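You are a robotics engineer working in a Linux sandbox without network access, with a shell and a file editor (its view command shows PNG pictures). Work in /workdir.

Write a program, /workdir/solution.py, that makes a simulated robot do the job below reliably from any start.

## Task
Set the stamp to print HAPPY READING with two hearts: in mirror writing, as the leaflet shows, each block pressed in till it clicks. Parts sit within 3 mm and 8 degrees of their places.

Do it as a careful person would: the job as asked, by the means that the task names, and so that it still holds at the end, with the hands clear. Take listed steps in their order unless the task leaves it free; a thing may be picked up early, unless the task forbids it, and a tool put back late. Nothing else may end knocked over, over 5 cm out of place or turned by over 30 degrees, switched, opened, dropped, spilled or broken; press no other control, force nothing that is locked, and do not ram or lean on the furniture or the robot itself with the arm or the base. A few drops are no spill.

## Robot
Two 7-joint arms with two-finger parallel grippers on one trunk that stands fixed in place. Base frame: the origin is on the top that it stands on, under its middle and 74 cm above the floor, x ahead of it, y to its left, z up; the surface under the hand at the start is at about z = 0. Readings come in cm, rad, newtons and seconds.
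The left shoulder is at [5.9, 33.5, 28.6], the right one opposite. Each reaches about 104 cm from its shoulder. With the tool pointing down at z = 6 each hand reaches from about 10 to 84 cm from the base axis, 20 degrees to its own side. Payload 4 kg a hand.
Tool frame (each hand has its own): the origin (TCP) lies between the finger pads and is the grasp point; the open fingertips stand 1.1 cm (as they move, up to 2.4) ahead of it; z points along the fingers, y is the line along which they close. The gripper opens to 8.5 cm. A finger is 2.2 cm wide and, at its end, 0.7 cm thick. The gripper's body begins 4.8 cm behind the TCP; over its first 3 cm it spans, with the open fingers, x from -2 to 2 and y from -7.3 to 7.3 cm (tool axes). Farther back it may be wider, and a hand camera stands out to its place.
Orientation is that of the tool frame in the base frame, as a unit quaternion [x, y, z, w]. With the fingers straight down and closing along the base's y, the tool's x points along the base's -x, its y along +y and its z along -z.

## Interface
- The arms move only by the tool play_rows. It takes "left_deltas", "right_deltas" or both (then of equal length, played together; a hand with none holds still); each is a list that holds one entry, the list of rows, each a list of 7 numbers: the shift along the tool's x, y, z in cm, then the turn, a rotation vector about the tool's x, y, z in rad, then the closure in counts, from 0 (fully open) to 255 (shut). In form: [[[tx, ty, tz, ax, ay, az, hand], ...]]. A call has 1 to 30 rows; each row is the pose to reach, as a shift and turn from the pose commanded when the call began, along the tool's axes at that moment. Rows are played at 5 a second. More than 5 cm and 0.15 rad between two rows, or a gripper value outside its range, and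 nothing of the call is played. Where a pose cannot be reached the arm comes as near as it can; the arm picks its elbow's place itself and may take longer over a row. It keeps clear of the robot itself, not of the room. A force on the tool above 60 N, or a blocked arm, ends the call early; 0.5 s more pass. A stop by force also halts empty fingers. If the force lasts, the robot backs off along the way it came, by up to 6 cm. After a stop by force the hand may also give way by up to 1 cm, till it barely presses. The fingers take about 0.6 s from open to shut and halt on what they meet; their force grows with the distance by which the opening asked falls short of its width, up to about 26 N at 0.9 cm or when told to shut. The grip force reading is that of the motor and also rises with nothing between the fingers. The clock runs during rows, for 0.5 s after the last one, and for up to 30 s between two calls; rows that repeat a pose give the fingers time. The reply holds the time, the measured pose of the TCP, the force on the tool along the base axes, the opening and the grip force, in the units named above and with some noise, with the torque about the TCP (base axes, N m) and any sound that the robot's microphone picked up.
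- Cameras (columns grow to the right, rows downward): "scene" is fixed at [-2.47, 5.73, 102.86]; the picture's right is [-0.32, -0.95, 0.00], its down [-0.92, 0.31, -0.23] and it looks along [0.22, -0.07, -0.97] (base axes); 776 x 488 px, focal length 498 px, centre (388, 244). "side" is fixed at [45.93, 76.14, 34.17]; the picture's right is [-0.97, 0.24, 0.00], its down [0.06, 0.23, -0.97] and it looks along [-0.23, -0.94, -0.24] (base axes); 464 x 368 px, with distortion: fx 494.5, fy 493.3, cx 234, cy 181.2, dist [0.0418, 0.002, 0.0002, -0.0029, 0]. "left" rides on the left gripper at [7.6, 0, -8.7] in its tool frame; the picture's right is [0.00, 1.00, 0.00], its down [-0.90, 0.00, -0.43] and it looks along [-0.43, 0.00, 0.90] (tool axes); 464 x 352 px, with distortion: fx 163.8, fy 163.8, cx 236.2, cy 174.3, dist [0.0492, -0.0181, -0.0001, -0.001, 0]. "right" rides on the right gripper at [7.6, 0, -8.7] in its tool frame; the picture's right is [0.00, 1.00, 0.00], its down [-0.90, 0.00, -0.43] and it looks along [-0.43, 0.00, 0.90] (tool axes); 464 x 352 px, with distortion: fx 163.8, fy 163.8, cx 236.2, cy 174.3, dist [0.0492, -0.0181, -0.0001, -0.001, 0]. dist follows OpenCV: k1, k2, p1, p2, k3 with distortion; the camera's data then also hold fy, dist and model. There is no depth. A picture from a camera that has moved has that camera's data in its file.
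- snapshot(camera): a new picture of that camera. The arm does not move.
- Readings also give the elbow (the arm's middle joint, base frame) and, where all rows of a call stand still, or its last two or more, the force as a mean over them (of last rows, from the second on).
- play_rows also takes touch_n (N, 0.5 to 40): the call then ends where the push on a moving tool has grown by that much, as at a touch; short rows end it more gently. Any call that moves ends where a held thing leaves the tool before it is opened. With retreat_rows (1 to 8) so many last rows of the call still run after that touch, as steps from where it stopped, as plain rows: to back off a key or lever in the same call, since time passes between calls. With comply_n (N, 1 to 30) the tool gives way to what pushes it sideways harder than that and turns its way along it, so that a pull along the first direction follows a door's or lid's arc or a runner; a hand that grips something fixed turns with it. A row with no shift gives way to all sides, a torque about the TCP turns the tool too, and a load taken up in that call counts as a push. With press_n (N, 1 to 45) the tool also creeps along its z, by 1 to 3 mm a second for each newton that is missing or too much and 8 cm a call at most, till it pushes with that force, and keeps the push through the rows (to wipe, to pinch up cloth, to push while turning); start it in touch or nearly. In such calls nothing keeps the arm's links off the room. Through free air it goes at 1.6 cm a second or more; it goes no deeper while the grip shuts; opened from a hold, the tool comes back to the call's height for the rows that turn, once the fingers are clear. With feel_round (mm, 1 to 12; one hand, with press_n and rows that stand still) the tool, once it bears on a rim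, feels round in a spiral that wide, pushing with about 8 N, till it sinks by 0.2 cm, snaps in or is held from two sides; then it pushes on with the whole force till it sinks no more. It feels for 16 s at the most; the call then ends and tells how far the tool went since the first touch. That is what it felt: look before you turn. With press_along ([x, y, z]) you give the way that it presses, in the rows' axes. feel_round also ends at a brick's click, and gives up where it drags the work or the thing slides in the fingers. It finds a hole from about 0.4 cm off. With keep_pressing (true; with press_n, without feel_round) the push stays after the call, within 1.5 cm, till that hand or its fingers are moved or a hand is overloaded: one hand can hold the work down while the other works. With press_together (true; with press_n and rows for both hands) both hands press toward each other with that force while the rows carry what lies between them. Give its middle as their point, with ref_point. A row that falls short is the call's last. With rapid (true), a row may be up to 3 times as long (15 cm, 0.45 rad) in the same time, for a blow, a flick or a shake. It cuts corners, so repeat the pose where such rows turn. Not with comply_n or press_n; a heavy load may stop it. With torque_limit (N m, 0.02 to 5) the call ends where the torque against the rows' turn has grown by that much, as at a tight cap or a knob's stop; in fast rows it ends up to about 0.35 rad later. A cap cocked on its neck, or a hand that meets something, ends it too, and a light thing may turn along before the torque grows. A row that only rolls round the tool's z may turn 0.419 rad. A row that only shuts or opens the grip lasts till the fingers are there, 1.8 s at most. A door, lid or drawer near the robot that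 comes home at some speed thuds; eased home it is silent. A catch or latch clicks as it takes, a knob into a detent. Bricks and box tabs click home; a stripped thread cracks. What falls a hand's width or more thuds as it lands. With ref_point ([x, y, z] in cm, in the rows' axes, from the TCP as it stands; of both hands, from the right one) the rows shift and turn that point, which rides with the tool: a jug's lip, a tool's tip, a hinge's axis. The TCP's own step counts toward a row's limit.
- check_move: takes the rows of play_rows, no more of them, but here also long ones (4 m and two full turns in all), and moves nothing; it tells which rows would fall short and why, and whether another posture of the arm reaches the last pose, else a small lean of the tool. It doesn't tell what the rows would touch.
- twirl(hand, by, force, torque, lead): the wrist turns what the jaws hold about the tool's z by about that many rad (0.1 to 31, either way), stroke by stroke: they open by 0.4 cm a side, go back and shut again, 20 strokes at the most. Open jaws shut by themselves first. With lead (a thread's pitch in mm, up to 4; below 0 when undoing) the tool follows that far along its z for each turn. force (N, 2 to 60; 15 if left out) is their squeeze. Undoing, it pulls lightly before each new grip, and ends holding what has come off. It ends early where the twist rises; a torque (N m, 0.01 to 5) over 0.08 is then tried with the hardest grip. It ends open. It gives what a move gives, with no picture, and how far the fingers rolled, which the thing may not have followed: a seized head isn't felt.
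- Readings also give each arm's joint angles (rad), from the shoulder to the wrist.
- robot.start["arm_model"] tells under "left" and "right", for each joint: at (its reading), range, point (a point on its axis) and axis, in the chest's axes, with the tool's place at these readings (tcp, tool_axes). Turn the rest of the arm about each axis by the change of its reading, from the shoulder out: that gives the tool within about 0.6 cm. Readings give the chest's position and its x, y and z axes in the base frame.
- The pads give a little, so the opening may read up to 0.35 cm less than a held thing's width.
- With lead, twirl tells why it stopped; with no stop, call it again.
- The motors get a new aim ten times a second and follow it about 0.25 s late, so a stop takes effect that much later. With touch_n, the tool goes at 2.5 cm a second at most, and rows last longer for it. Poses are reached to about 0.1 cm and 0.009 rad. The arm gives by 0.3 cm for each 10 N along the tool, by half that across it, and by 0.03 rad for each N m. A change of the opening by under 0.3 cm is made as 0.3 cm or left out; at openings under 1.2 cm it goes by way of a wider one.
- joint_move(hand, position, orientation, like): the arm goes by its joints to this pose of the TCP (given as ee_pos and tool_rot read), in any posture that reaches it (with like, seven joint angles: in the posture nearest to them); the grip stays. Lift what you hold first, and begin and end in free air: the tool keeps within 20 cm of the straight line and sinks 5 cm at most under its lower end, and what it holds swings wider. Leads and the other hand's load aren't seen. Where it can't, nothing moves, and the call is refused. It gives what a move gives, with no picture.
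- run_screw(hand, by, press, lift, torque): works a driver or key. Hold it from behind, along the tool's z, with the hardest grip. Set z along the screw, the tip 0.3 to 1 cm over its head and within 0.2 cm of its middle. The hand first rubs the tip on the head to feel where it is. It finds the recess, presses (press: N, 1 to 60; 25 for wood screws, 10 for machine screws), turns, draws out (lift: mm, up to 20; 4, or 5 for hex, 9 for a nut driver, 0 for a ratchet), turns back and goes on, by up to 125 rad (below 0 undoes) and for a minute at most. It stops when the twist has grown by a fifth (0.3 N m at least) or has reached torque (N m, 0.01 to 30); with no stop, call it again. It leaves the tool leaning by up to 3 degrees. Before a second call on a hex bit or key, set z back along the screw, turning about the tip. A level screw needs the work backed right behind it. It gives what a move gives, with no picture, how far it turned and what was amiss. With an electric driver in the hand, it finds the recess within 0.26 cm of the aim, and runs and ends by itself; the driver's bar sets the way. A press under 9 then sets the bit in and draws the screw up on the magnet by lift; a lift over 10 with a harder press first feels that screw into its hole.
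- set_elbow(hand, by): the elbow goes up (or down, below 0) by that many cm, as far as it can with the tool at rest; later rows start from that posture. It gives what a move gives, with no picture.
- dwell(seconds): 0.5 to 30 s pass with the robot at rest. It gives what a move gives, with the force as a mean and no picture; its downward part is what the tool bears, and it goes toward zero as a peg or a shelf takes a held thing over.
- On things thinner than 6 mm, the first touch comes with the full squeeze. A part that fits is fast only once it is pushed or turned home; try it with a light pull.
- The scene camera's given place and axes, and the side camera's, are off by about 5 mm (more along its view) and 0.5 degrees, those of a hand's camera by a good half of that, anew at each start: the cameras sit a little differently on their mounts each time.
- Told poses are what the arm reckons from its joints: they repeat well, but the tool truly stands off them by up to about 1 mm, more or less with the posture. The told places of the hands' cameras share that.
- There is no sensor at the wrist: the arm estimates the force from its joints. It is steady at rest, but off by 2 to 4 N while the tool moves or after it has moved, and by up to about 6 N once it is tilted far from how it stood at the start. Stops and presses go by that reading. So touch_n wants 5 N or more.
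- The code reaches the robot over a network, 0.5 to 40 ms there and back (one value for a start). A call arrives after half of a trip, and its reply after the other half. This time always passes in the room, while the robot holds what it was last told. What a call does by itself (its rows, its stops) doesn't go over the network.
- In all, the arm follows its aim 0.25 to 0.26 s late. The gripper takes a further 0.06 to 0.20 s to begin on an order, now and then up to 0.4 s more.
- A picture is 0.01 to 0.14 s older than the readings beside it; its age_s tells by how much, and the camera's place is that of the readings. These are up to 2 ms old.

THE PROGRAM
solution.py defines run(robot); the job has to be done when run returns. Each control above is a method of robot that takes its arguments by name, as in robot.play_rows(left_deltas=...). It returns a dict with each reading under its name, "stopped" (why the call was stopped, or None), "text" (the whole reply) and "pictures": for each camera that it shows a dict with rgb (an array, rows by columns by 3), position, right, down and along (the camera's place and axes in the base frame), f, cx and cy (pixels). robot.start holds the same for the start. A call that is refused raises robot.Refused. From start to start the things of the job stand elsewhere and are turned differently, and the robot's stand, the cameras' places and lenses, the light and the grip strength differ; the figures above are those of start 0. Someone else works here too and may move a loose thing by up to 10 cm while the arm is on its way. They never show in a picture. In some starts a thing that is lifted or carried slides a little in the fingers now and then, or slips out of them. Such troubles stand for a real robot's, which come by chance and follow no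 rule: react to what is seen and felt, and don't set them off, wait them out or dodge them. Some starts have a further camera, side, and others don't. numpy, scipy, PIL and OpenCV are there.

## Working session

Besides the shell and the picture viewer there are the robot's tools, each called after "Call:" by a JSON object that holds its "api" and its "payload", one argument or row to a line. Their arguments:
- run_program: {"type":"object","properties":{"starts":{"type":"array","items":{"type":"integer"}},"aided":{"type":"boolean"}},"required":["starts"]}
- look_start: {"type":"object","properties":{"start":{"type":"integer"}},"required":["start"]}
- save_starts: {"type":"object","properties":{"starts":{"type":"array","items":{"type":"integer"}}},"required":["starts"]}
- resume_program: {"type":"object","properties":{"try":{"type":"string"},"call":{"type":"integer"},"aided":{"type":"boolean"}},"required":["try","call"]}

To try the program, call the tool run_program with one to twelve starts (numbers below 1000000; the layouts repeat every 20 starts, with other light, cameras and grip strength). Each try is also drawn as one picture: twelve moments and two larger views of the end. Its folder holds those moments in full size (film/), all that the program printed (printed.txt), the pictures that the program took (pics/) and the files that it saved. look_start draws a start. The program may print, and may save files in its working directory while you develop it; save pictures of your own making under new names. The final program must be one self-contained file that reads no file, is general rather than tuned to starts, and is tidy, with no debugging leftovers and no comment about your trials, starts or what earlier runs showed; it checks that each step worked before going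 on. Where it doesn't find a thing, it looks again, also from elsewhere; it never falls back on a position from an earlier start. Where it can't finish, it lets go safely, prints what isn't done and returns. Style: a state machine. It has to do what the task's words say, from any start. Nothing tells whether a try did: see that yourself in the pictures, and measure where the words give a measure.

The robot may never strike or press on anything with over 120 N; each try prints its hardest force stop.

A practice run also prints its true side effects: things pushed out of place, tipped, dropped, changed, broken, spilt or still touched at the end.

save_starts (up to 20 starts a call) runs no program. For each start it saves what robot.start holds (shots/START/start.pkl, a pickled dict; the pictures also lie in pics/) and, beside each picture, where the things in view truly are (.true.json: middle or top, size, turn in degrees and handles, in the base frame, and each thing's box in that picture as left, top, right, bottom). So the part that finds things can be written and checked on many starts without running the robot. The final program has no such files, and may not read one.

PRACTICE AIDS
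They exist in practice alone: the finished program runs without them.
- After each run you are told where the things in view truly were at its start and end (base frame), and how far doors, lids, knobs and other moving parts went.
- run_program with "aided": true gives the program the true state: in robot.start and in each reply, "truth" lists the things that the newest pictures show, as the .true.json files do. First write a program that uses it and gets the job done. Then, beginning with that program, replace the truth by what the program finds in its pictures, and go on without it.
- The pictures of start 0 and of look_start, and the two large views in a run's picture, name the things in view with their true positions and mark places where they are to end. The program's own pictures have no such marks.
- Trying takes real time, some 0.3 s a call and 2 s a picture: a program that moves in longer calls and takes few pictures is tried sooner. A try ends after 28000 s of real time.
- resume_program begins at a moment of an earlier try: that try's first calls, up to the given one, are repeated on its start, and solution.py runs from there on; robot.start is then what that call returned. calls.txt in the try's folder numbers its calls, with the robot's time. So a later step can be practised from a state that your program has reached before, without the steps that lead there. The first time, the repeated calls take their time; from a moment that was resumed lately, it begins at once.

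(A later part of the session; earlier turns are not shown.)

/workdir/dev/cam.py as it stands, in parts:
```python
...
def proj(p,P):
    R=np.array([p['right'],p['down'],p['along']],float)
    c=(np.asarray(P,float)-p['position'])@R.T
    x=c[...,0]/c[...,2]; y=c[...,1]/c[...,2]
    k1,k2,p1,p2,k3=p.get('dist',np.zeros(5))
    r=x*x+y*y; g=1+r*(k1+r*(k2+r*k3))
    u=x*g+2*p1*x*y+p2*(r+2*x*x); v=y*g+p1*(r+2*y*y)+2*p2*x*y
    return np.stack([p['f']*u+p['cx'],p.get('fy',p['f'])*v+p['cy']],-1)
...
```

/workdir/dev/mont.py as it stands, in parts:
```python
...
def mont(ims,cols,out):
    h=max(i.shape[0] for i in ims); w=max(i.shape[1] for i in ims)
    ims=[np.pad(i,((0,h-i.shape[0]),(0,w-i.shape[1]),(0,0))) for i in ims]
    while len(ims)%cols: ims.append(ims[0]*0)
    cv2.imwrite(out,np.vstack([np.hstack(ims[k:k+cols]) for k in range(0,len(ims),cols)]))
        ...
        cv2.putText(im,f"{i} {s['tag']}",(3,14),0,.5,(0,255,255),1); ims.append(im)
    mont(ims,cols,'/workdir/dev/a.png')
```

Call:
{"api": "run_program", "payload": {
  "starts": [21,22,23,24,26,27,28,32,34,37],
  "aided": true
}}

```text
start 21: the program ran to its end; ended at 106 s after 68 calls; force stops 0; side effects: none; picture: runs/009_start21/film.png
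truly, at the start (base frame, cm): stamp mount middle [29.5, -15.5, 2.1], turned -90.0 degrees; stamp block middle [39.1, -28.6, 2.1], turned -78.0 degrees; stamp block middle [39.2, -17.0, 2.1], turned -140.0 degrees; stamp block middle [24.1, 4.6, 2.1], turned -118.0 degrees; stamp block middle [40.2, -12.3, 2.1], turned -55.0 degrees; stamp block middle [21.2, -22.8, 2.1], turned 29.0 degrees; stamp block middle [41.5, -1.5, 2.1], turned -116.0 degrees; stamp block middle [8.9, -2.5, 1.3], turned 20.0 degrees; stamp block middle [14.6, 7.6, 1.1], turned 4.0 degrees; stamp block middle [9.2, -16.4, 1.3], turned -28.0 degrees; stamp block middle [20.7, -15.2, 2.1], turned -157.0 degrees; stamp block middle [33.9, 6.6, 2.1], turned -149.0 degrees; stamp block middle [43.9, -30.5, 2.1], turned -85.0 degrees; stamp block middle [25.7, -28.1, 2.1], turned 32.0 degrees; stamp block middle [13.4, -47.5, 1.3], turned 138.0 degrees; greeting stamp leaflet middle [62.9, -14.8, 13.3], turned -90.0 degrees
truly, at the end (base frame, cm): stamp mount middle [29.5, -15.5, 2.1], turned -90.0 degrees; stamp block middle [39.1, -28.6, 2.1], turned -78.0 degrees; stamp block middle [39.2, -17.0, 2.1], turned -140.0 degrees; stamp block middle [24.1, 4.6, 2.1], turned -118.0 degrees; stamp block middle [40.2, -12.3, 2.1], turned -55.0 degrees; stamp block middle [21.2, -22.8, 2.1], turned 29.0 degrees; stamp block middle [41.5, -1.5, 2.1], turned -116.0 degrees; stamp block middle [8.9, -2.5, 1.3], turned 20.0 degrees; stamp block middle [14.6, 7.6, 1.1], turned 4.0 degrees; stamp block middle [9.2, -16.4, 1.3], turned -28.0 degrees; stamp block middle [20.7, -15.2, 2.1], turned -157.0 degrees; stamp block middle [33.9, 6.6, 2.1], turned -149.0 degrees; stamp block middle [43.9, -30.5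, 2.1], turned -85.0 degrees; stamp block middle [25.7, -28.1, 2.1], turned 32.0 degrees; stamp block middle [13.4, -47.5, 1.3], turned 138.0 degrees
mat 34.25 -16.0

start 22: the program ran to its end; ended at 99 s after 71 calls; force stops 0; side effects: none; picture: runs/009_start22/film.png
truly, at the start (base frame, cm): stamp mount middle [34.4, -9.5, 2.1], turned -169.0 degrees; stamp block middle [36.7, -21.7, 2.1], turned -93.0 degrees; stamp block middle [40.8, 7.5, 2.1], turned -49.0 degrees; stamp block middle [12.7, 20.5, 1.3], turned -83.0 degrees; stamp block middle [33.6, 15.0, 2.1], turned -99.0 degrees; stamp block middle [22.8, -28.9, 2.1], turned -160.0 degrees; stamp block middle [40.1, 15.8, 2.1], turned 33.0 degrees; stamp block middle [24.9, 29.0, 2.1], turned 63.0 degrees; stamp block middle [9.8, 7.5, 1.3], turned 75.0 degrees; stamp block middle [10.3, -8.8, 1.3], turned -143.0 degrees; stamp block middle [20.1, 24.1, 2.1], turned -176.0 degrees; stamp block middle [27.7, 8.7, 2.1], turned -19.0 degrees; stamp block middle [35.5, -26.2, 2.1], turned 46.0 degrees; stamp block middle [8.1, -24.2, 1.3], turned 0.0 degrees; stamp block middle [12.9, -9.8, 1.3], turned 161.0 degrees; greeting stamp leaflet middle [61.0, -5.5, 13.3], turned -90.0 degrees
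truly, at the end (base frame, cm): stamp mount middle [34.4, -9.5, 2.1], turned -169.0 degrees; stamp block middle [36.7, -21.7, 2.1], turned -93.0 degrees; stamp block middle [40.8, 7.5, 2.1], turned -49.0 degrees; stamp block middle [12.7, 20.5, 1.3], turned -83.0 degrees; stamp block middle [33.6, 15.0, 2.1], turned -99.0 degrees; stamp block middle [22.8, -28.9, 2.1], turned -160.0 degrees; stamp block middle [40.1, 15.8, 2.1], turned 33.0 degrees; stamp block middle [24.9, 29.0, 2.1], turned 63.0 degrees; stamp block middle [9.8, 7.5, 1.3], turned 75.0 degrees; stamp block middle [10.3, -8.8, 1.3], turned -143.0 degrees; stamp block middle [20.1, 24.1, 2.1], turned -176.0 degrees; stamp block middle [27.7, 8.7, 2.1], turned -19.0 degrees; stamp block middle [35.5, -26.2, 2.1], turned 46.0 degrees; stamp block middle [8.1, -24.2, 1.3], turned 0.0 degrees; stamp block middle [12.9, -9.8, 1.3], turned 161.0 degrees
mat 34.0 -4.5

start 23: the program ran to its end; ended at 99 s after 69 calls; force stops 0; side effects: none; picture: runs/009_start23/film.png
truly, at the start (base frame, cm): stamp mount middle [29.5, 4.5, 2.1], turned -90.0 degrees; stamp block middle [42.1, -16.2, 2.1], turned -51.0 degrees; stamp block middle [43.8, 9.0, 2.1], turned -147.0 degrees; stamp block middle [20.2, 17.3, 2.1], turned -154.0 degrees; stamp block middle [39.4, 26.0, 2.1], turned 132.0 degrees; stamp block middle [24.0, -25.1, 2.1], turned 0.0 degrees; stamp block middle [35.6, -9.6, 2.1], turned -118.0 degrees; stamp block middle [15.9, 11.8, 1.1], turned -174.0 degrees; stamp block middle [28.5, 33.4, 2.1], turned 74.0 degrees; stamp block middle [25.5, -16.8, 2.1], turned 115.0 degrees; stamp block middle [17.8, 40.0, 2.1], turned 60.0 degrees; stamp block middle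 [43.5, 21.6, 2.1], turned -102.0 degrees; stamp block middle [38.5, 3.5, 2.1], turned -83.0 degrees; stamp block middle [13.5, -20.7, 1.3], turned 174.0 degrees; stamp block middle [14.6, -1.4, 1.3], turned 33.0 degrees; greeting stamp leaflet middle [62.8, 0.6, 13.3], turned -90.0 degrees
truly, at the end (base frame, cm): stamp mount middle [29.5, 4.5, 2.1], turned -90.0 degrees; stamp block middle [42.1, -16.2, 2.1], turned -51.0 degrees; stamp block middle [43.8, 9.0, 2.1], turned -147.0 degrees; stamp block middle [20.2, 17.3, 2.1], turned -154.0 degrees; stamp block middle [39.4, 26.0, 2.1], turned 132.0 degrees; stamp block middle [24.0, -25.1, 2.1], turned 0.0 degrees; stamp block middle [35.6, -9.6, 2.1], turned -118.0 degrees; stamp block middle [15.9, 11.8, 1.1], turned -174.0 degrees; stamp block middle [28.5, 33.4, 2.1], turned 74.0 degrees; stamp block middle [25.5, -16.8, 2.1], turned 115.0 degrees; stamp block middle [17.8, 40.0, 2.1], turned 60.0 degrees; stamp block middle [43.5, 21.6, 2.1], turned -102.0 degrees; stamp block middle [38.5, 3.5, 2.1], turned -83.0 degrees; stamp block middle [13.5, -20.7, 1.3], turned 174.0 degrees; stamp block middle [14.6, -1.4, 1.3], turned 33.0 degrees
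mat 34.75 5.25

start 24: the program ran to its end; ended at 112 s after 72 calls; force stops 0; side effects: none; picture: runs/009_start24/film.png
truly, at the start (base frame, cm): stamp mount middle [34.3, -19.3, 2.1], turned 158.0 degrees; stamp block middle [25.2, -3.9, 2.1], turned 94.0 degrees; stamp block middle [23.5, -35.2, 2.1], turned -90.0 degrees; stamp block middle [22.9, 15.5, 2.1], turned 146.0 degrees; stamp block middle [38.5, -3.8, 2.1], turned 171.0 degrees; stamp block middle [14.8, -38.4, 2.1], turned -96.0 degrees; stamp block middle [30.4, -3.0, 2.1], turned 124.0 degrees; stamp block middle [9.4, 16.0, 1.2], turned -78.0 degrees; stamp block middle [19.2, -15.3, 2.1], turned -34.0 degrees; stamp block middle [19.1, -6.3, 2.1], turned -135.0 degrees; stamp block middle [6.2, 7.9, 1.3], turned 134.0 degrees; stamp block middle [35.2, -30.6, 2.1], turned 51.0 degrees; stamp block middle [28.2, -32.5, 2.1], turned 95.0 degrees; stamp block middle [5.2, -23.7, 1.3], turned -56.0 degrees; stamp block middle [18.9, -26.2, 2.1], turned -2.0 degrees; greeting stamp leaflet middle [57.4, -11.7, 13.3], turned -90.0 degrees
truly, at the end (base frame, cm): stamp mount middle [34.3, -19.3, 2.1], turned 158.0 degrees; stamp block middle [25.2, -3.9, 2.1], turned 94.0 degrees; stamp block middle [23.5, -35.2, 2.1], turned -90.0 degrees; stamp block middle [22.9, 15.5, 2.1], turned 146.0 degrees; stamp block middle [38.5, -3.8, 2.1], turned 171.0 degrees; stamp block middle [14.8, -38.4, 2.1], turned -96.0 degrees; stamp block middle [30.4, -3.0, 2.1], turned 124.0 degrees; stamp block middle [9.4, 16.0, 1.2], turned -78.0 degrees; stamp block middle [19.2, -15.3, 2.1], turned -34.0 degrees; stamp block middle [19.1, -6.3, 2.1], turned -135.0 degrees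; stamp block middle [6.2, 7.9, 1.3], turned 134.0 degrees; stamp block middle [35.2, -30.6, 2.1], turned 51.0 degrees; stamp block middle [28.2, -32.5, 2.1], turned 95.0 degrees; stamp block middle [5.2, -23.7, 1.3], turned -56.0 degrees; stamp block middle [18.9, -26.2, 2.1], turned -2.0 degrees
mat 28.0 -14.75
  mishap b12 the left hand has no free way [ -3.8 -23.7   4.1]

start 26: the program ran to its end; ended at 113 s after 77 calls; force stops 0; side effects: none; picture: runs/009_start26/film.png
truly, at the start (base frame, cm): stamp mount middle [28.0, -14.7, 2.1], turned -90.0 degrees; stamp block middle [44.3, -10.8, 2.1], turned 115.0 degrees; stamp block middle [38.9, -20.8, 2.1], turned -1.0 degrees; stamp block middle [12.9, -2.8, 1.3], turned 30.0 degrees; stamp block middle [38.6, 4.6, 2.1], turned 102.0 degrees; stamp block middle [15.5, -24.9, 1.2], turned -111.0 degrees; stamp block middle [38.3, 9.6, 2.1], turned 17.0 degrees; stamp block middle [13.3, 5.3, 1.3], turned -6.0 degrees; stamp block middle [19.1, -13.0, 2.1], turned -142.0 degrees; stamp block middle [12.9, -17.6, 1.3], turned 130.0 degrees; stamp block middle [17.7, -5.7, 2.1], turned -26.0 degrees; stamp block middle [39.2, 16.5, 2.1], turned 59.0 degrees; stamp block middle [34.7, -26.6, 2.1], turned 113.0 degrees; stamp block middle [27.5, -39.8, 2.1], turned 110.0 degrees; stamp block middle [16.1, -31.8, 1.3], turned -40.0 degrees; greeting stamp leaflet middle [61.7, -6.0, 13.3], turned -88.0 degrees
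truly, at the end (base frame, cm): stamp mount middle [28.0, -14.7, 2.1], turned -90.0 degrees; stamp block middle [44.3, -10.8, 2.1], turned 115.0 degrees; stamp block middle [38.9, -20.8, 2.1], turned -1.0 degrees; stamp block middle [12.9, -2.8, 1.3], turned 30.0 degrees; stamp block middle [38.6, 4.6, 2.1], turned 102.0 degrees; stamp block middle [15.5, -24.9, 1.2], turned -111.0 degrees; stamp block middle [38.3, 9.6, 2.1], turned 17.0 degrees; stamp block middle [13.3, 5.3, 1.3], turned -6.0 degrees; stamp block middle [19.1, -13.0, 2.1], turned -142.0 degrees; stamp block middle [12.9, -17.6, 1.3], turned 130.0 degrees; stamp block middle [17.7, -5.7, 2.1], turned -26.0 degrees; stamp block middle [39.2, 16.5, 2.1], turned 59.0 degrees; stamp block middle [34.7, -26.6, 2.1], turned 113.0 degrees; stamp block middle [27.5, -39.8, 2.1], turned 110.0 degrees; stamp block middle [16.1, -31.8, 1.3], turned -40.0 degrees
mat 34.0 -4.75

start 27: the program ran to its end; ended at 100 s after 71 calls; force stops 0; side effects: none; picture: runs/009_start27/film.png
truly, at the start (base frame, cm): stamp mount middle [31.3, -16.2, 2.1], turned -54.0 degrees; stamp block middle [39.9, -30.7, 2.1], turned -62.0 degrees; stamp block middle [33.1, -37.4, 2.1], turned 72.0 degrees; stamp block middle [24.2, 15.8, 2.1], turned -70.0 degrees; stamp block middle [40.0, 4.8, 2.1], turned -109.0 degrees; stamp block middle [8.2, -45.6, 1.3], turned -44.0 degrees; stamp block middle [32.1, 5.3, 2.1], turned -136.0 degrees; stamp block middle [28.5, 16.9, 2.1], turned 89.0 degrees; stamp block middle [17.8, 4.9, 2.1], turned 64.0 degrees; stamp block middle [16.5, -1.3, 1.3], turned -168.0 degrees; stamp block middle [12.4, -12.7, 1.3], turned -89.0 degrees; stamp block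 middle [32.4, 1.0, 2.1], turned 61.0 degrees; stamp block middle [38.7, -37.4, 2.1], turned 112.0 degrees; stamp block middle [20.5, -31.4, 2.1], turned -15.0 degrees; stamp block middle [15.0, -23.7, 1.1], turned -12.0 degrees; greeting stamp leaflet middle [62.1, -10.4, 13.3], turned -89.0 degrees
truly, at the end (base frame, cm): stamp mount middle [31.3, -16.2, 2.1], turned -54.0 degrees; stamp block middle [39.9, -30.7, 2.1], turned -62.0 degrees; stamp block middle [33.1, -37.4, 2.1], turned 72.0 degrees; stamp block middle [24.2, 15.8, 2.1], turned -70.0 degrees; stamp block middle [40.0, 4.8, 2.1], turned -109.0 degrees; stamp block middle [8.2, -45.6, 1.3], turned -44.0 degrees; stamp block middle [32.1, 5.3, 2.1], turned -136.0 degrees; stamp block middle [28.5, 16.9, 2.1], turned 89.0 degrees; stamp block middle [17.8, 4.9, 2.1], turned 64.0 degrees; stamp block middle [16.5, -1.3, 1.3], turned -168.0 degrees; stamp block middle [12.4, -12.7, 1.3], turned -89.0 degrees; stamp block middle [32.4, 1.0, 2.1], turned 61.0 degrees; stamp block middle [38.7, -37.4, 2.1], turned 112.0 degrees; stamp block middle [20.5, -31.4, 2.1], turned -15.0 degrees; stamp block middle [15.0, -23.7, 1.1], turned -12.0 degrees
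mat 32.25 -17.75

start 28: the program ran to its end; ended at 114 s after 74 calls; force stops 0; side effects: none; picture: runs/009_start28/film.png
truly, at the start (base frame, cm): stamp mount middle [37.9, 1.5, 2.1], turned 150.0 degrees; stamp block middle [27.7, -13.0, 2.1], turned 25.0 degrees; stamp block middle [41.2, -10.6, 2.1], turned -137.0 degrees; stamp block middle [19.4, 4.9, 2.1], turned 148.0 degrees; stamp block middle [41.7, 14.5, 2.1], turned -96.0 degrees; stamp block middle [9.9, -11.5, 1.3], turned 148.0 degrees; stamp block middle [35.9, 26.7, 2.1], turned 107.0 degrees; stamp block middle [20.5, 33.0, 2.1], turned -46.0 degrees; stamp block middle [14.5, 22.0, 1.2], turned -101.0 degrees; stamp block middle [15.0, -1.6, 1.2], turned -83.0 degrees; stamp block middle [18.6, 27.6, 2.1], turned 42.0 degrees; stamp block middle [36.8, 18.3, 2.1], turned 59.0 degrees; stamp block middle [35.8, -16.2, 2.1], turned 93.0 degrees; stamp block middle [16.1, -15.1, 1.3], turned -69.0 degrees; stamp block middle [10.4, -6.5, 1.3], turned 180.0 degrees; greeting stamp leaflet middle [61.0, 4.5, 13.3], turned -90.0 degrees
truly, at the end (base frame, cm): stamp mount middle [37.9, 1.5, 2.1], turned 150.0 degrees; stamp block middle [27.7, -13.0, 2.1], turned 25.0 degrees; stamp block middle [41.2, -10.6, 2.1], turned -137.0 degrees; stamp block middle [19.4, 4.9, 2.1], turned 148.0 degrees; stamp block middle [41.7, 14.5, 2.1], turned -96.0 degrees; stamp block middle [9.9, -11.5, 1.3], turned 148.0 degrees; stamp block middle [35.9, 26.7, 2.1], turned 107.0 degrees; stamp block middle [20.5, 33.0, 2.1], turned -46.0 degrees; stamp block middle [14.5, 22.0, 1.2], turned -101.0 degrees; stamp block middle [15.0, -1.6, 1.2], turned -83.0 degrees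; stamp block middle [18.6, 27.6, 2.1], turned 42.0 degrees; stamp block middle [36.8, 18.3, 2.1], turned 59.0 degrees; stamp block middle [35.8, -16.2, 2.1], turned 93.0 degrees; stamp block middle [16.1, -15.1, 1.3], turned -69.0 degrees; stamp block middle [10.4, -6.5, 1.3], turned 180.0 degrees
mat 34.25 6.0

start 32: the program ran to its end; ended at 88 s after 69 calls; force stops 0; side effects: none; picture: runs/009_start32/film.png
truly, at the start (base frame, cm): stamp mount middle [29.5, -5.5, 2.1], turned -90.0 degrees; stamp block middle [32.5, 7.7, 2.1], turned 173.0 degrees; stamp block middle [42.6, -22.3, 2.1], turned -105.0 degrees; stamp block middle [12.8, -9.6, 1.3], turned 97.0 degrees; stamp block middle [43.0, 5.5, 2.1], turned 134.0 degrees; stamp block middle [12.8, -39.2, 1.3], turned 22.0 degrees; stamp block middle [32.2, 16.1, 2.1], turned 49.0 degrees; stamp block middle [19.7, 22.9, 2.1], turned -15.0 degrees; stamp block middle [17.6, 17.8, 2.1], turned 159.0 degrees; stamp block middle [16.1, 1.6, 1.3], turned -141.0 degrees; stamp block middle [20.9, -2.5, 2.1], turned -164.0 degrees; stamp block middle [36.6, 11.1, 2.1], turned 73.0 degrees; stamp block middle [40.9, -27.7, 2.1], turned 96.0 degrees; stamp block middle [27.2, -38.3, 2.1], turned -151.0 degrees; stamp block middle [18.6, -6.9, 2.1], turned 107.0 degrees; project board middle [34.0, -5.5, 0.4], turned -90.0 degrees
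truly, at the end (base frame, cm): stamp mount middle [29.5, -5.5, 2.1], turned -90.0 degrees; stamp block middle [32.5, 7.7, 2.1], turned 173.0 degrees; stamp block middle [42.6, -22.3, 2.1], turned -105.0 degrees; stamp block middle [12.8, -9.6, 1.3], turned 97.0 degrees; stamp block middle [43.0, 5.5, 2.1], turned 134.0 degrees; stamp block middle [12.8, -39.2, 1.3], turned 22.0 degrees; stamp block middle [32.2, 16.1, 2.1], turned 49.0 degrees; stamp block middle [19.7, 22.9, 2.1], turned -15.0 degrees; stamp block middle [17.6, 17.8, 2.1], turned 159.0 degrees; stamp block middle [16.1, 1.6, 1.3], turned -141.0 degrees; stamp block middle [20.9, -2.5, 2.1], turned -164.0 degrees; stamp block middle [36.6, 11.1, 2.1], turned 73.0 degrees; stamp block middle [40.9, -27.7, 2.1], turned 96.0 degrees; stamp block middle [27.2, -38.3, 2.1], turned -151.0 degrees; stamp block middle [18.6, -6.9, 2.1], turned 107.0 degrees
mat 35.0 -5.75

start 34: the program ran to its end; ended at 100 s after 71 calls; force stops 0; side effects: none; picture: runs/009_start34/film.png
truly, at the start (base frame, cm): stamp mount middle [36.4, -11.8, 2.1], turned 1.0 degrees; stamp block middle [44.3, -21.1, 2.1], turned 65.0 degrees; stamp block middle [33.8, -27.7, 2.1], turned 17.0 degrees; stamp block middle [17.9, 19.0, 2.1], turned 38.0 degrees; stamp block middle [31.4, 13.5, 2.1], turned -77.0 degrees; stamp block middle [19.2, -15.8, 2.1], turned -150.0 degrees; stamp block middle [35.0, 1.5, 2.1], turned -132.0 degrees; stamp block middle [12.8, 29.0, 1.3], turned 20.0 degrees; stamp block middle [23.8, -5.0, 2.1], turned -148.0 degrees; stamp block middle [14.0, -2.3, 1.3], turned -122.0 degrees; stamp block middle [23.5, 29.2, 2.1], turned 72.0 degrees; stamp block middle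 [41.8, -1.8, 2.1], turned -164.0 degrees; stamp block middle [40.2, 8.8, 2.1], turned 167.0 degrees; stamp block middle [16.3, -8.1, 1.3], turned 166.0 degrees; stamp block middle [23.9, -38.4, 2.1], turned 151.0 degrees; greeting stamp leaflet middle [62.7, -10.8, 13.3], turned -89.0 degrees
truly, at the end (base frame, cm): stamp mount middle [36.4, -11.8, 2.1], turned 1.0 degrees; stamp block middle [44.3, -21.1, 2.1], turned 65.0 degrees; stamp block middle [33.8, -27.7, 2.1], turned 17.0 degrees; stamp block middle [17.9, 19.0, 2.1], turned 38.0 degrees; stamp block middle [31.4, 13.5, 2.1], turned -77.0 degrees; stamp block middle [19.2, -15.8, 2.1], turned -150.0 degrees; stamp block middle [35.0, 1.5, 2.1], turned -132.0 degrees; stamp block middle [12.8, 29.0, 1.3], turned 20.0 degrees; stamp block middle [23.8, -5.0, 2.1], turned -148.0 degrees; stamp block middle [14.0, -2.3, 1.3], turned -122.0 degrees; stamp block middle [23.5, 29.2, 2.1], turned 72.0 degrees; stamp block middle [41.8, -1.8, 2.1], turned -164.0 degrees; stamp block middle [40.2, 8.8, 2.1], turned 167.0 degrees; stamp block middle [16.3, -8.1, 1.3], turned 166.0 degrees; stamp block middle [23.9, -38.4, 2.1], turned 151.0 degrees
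mat 33.75 -5.25

start 37: the program ran to its end; ended at 97 s after 67 calls; force stops 0; side effects: none; picture: runs/009_start37/film.png
truly, at the start (base frame, cm): stamp mount middle [38.2, -16.4, 2.1], turned -89.0 degrees; stamp block middle [29.2, -13.7, 2.1], turned 47.0 degrees; stamp block middle [30.1, -5.2, 2.1], turned 14.0 degrees; stamp block middle [26.5, 24.8, 2.1], turned -126.0 degrees; stamp block middle [38.9, 13.9, 2.1], turned 131.0 degrees; stamp block middle [3.5, -24.1, 1.3], turned 137.0 degrees; stamp block middle [27.5, 5.8, 2.1], turned 92.0 degrees; stamp block middle [25.0, -0.8, 2.1], turned 133.0 degrees; stamp block middle [15.4, 23.6, 1.3], turned -9.0 degrees; stamp block middle [19.6, -17.6, 2.1], turned 77.0 degrees; stamp block middle [12.6, 10.1, 1.3], turned -136.0 degrees; stamp block middle [43.2, -4.3, 2.1], turned 169.0 degrees; stamp block middle [37.8, -0.4, 2.1], turned 119.0 degrees; stamp block middle [22.7, -36.9, 2.1], turned 13.0 degrees; stamp block middle [16.7, -6.5, 1.3], turned 2.0 degrees; greeting stamp leaflet middle [61.6, -6.9, 13.3], turned -91.0 degrees
truly, at the end (base frame, cm): stamp mount middle [38.2, -16.4, 2.1], turned -89.0 degrees; stamp block middle [29.2, -13.7, 2.1], turned 47.0 degrees; stamp block middle [30.1, -5.2, 2.1], turned 14.0 degrees; stamp block middle [26.5, 24.8, 2.1], turned -126.0 degrees; stamp block middle [38.9, 13.9, 2.1], turned 131.0 degrees; stamp block middle [3.5, -24.1, 1.3], turned 137.0 degrees; stamp block middle [27.5, 5.8, 2.1], turned 92.0 degrees; stamp block middle [25.0, -0.8, 2.1], turned 133.0 degrees; stamp block middle [15.4, 23.6, 1.3], turned -9.0 degrees; stamp block middle [19.6, -17.6, 2.1], turned 77.0 degrees; stamp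 block middle [12.6, 10.1, 1.3], turned -136.0 degrees; stamp block middle [43.2, -4.3, 2.1], turned 169.0 degrees; stamp block middle [37.8, -0.4, 2.1], turned 119.0 degrees; stamp block middle [22.7, -36.9, 2.1], turned 13.0 degrees; stamp block middle [16.7, -6.5, 1.3], turned 2.0 degrees
mat 33.75 -3.25
```

```bash
cd /workdir && cat > dev/data.py <<'E'
import pickle,glob,json,numpy as np,sys
sys.path.insert(0,'/workdir/dev')
RUNS=sorted(glob.glob('/workdir/runs/008_*')+glob.glob('/workdir/runs/009_*'),key=lambda r:int(r.split('start')[1]))
def num(r): return int(r.split('start')[1])
def load(r):
    S=pickle.load(open(r+'/shots.pkl','rb'))
    for s in S: s['p']=s['pictures'][s['cam']]
    return S
def truth(S):
    t=max((s['truth'] for s in S),key=lambda t:sum(o['name']=='stamp block' for o in t))
    return [o for o in t if o['name']=='stamp mount'][0],[o for o in t if o['name']=='stamp block']
E
cat > /tmp/v.py <<'E'
import sys; sys.path.insert(0,'/workdir/dev')
from data import *; from cam import *; from mont import mont
ims=[]
for r in RUNS:
    S=load(r); m,B=truth(S)
    for i,b in enumerate(B):
        if b['tilt']:
            for s in S:
                if s['tag']==f'b{i}':
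                    u,v=proj(s['p'],b['centre']).round().astype(int)
                    im=cv2.getRectSubPix(np.ascontiguousarray(s['p']['rgb'][:,:,::-1]),(56,56),(float(u),float(v)))
                    im=cv2.resize(im,None,fx=3.5,fy=3.5,interpolation=cv2.INTER_CUBIC)
                    cv2.putText(im,f"{num(r)} b{i} t{b['tilt']}",(3,14),0,.5,(0,255,0),1); ims.append(im)
mont(ims,9,'/workdir/dev/a.png')
E
python3 /tmp/v.py
```

```text
(no output)
```

View /workdir/dev/a.png

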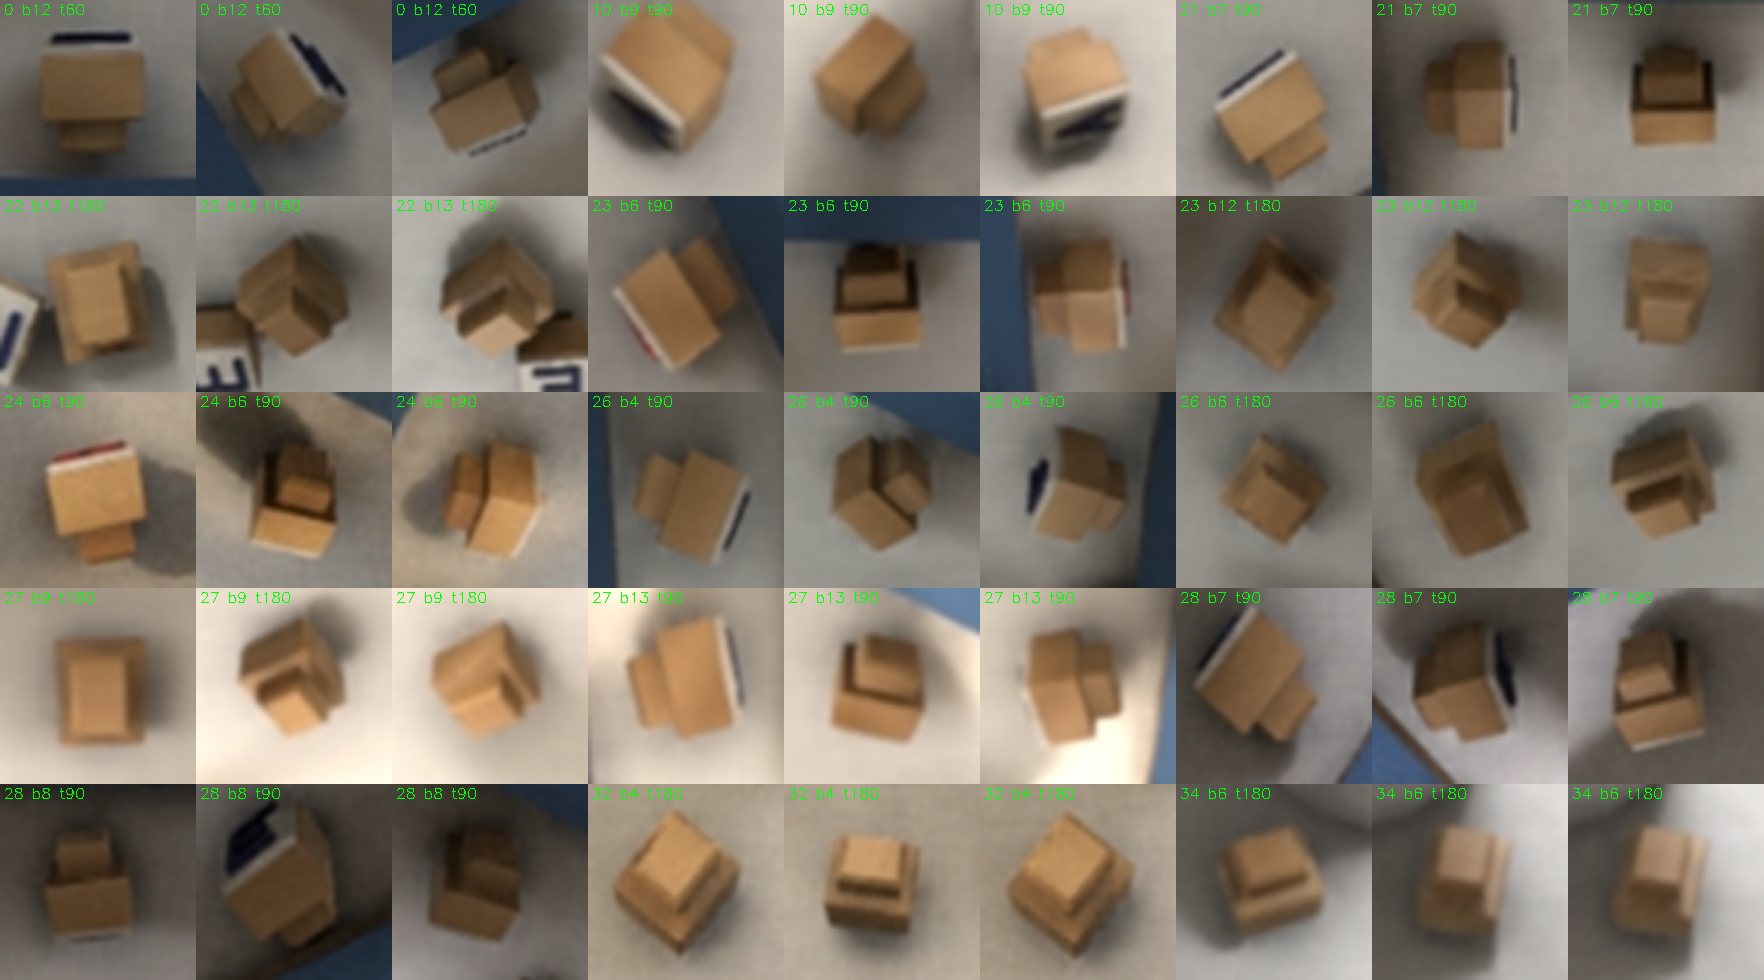

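```bash
cd /workdir && cat > /tmp/v.py <<'E'
import sys; sys.path.insert(0,'/workdir/dev')
from data import *; from cam import *; from mont import mont
ims=[]
def patch(p,c,yaw,z,s=70,h=1.9):
    g=np.arange(-h,h,1/s); U,V=np.meshgrid(g,-g)
    cs,sn=np.cos(yaw),np.sin(yaw)
    P=np.stack([c[0]+cs*U-sn*V,c[1]+sn*U+cs*V,U*0+z],-1)
    uv=proj(p,P).astype(np.float32)
    return cv2.remap(np.ascontiguousarray(p['rgb'][:,:,::-1]),uv[...,0],uv[...,1],cv2.INTER_LANCZOS4)
for r in RUNS:
    S=load(r); m,B=truth(S)
    for i,b in enumerate(B):
        if b['tilt'] in(90,180):
            s=[s for s in S if s['tag']==f'b{i}'][0]
            im=patch(s['p'],b['centre'],np.radians(b['yaw']),b['centre'][2]*2 if b['tilt']==90 else 2.5)
            for k in range(-3,4):
                x=int(1.9*70+k*35); cv2.line(im,(x,0),(x,8),(0,255,0),1); cv2.line(im,(0,x),(8,x),(0,255,0),1)
            cv2.putText(im,f"{num(r)} b{i} z{b['centre'][2]}",(13,24),0,.5,(0,255,0),1); ims.append(im)
mont(ims,5,'/workdir/dev/a.png')
E
python3 /tmp/v.py
```

```text
(no output)
```

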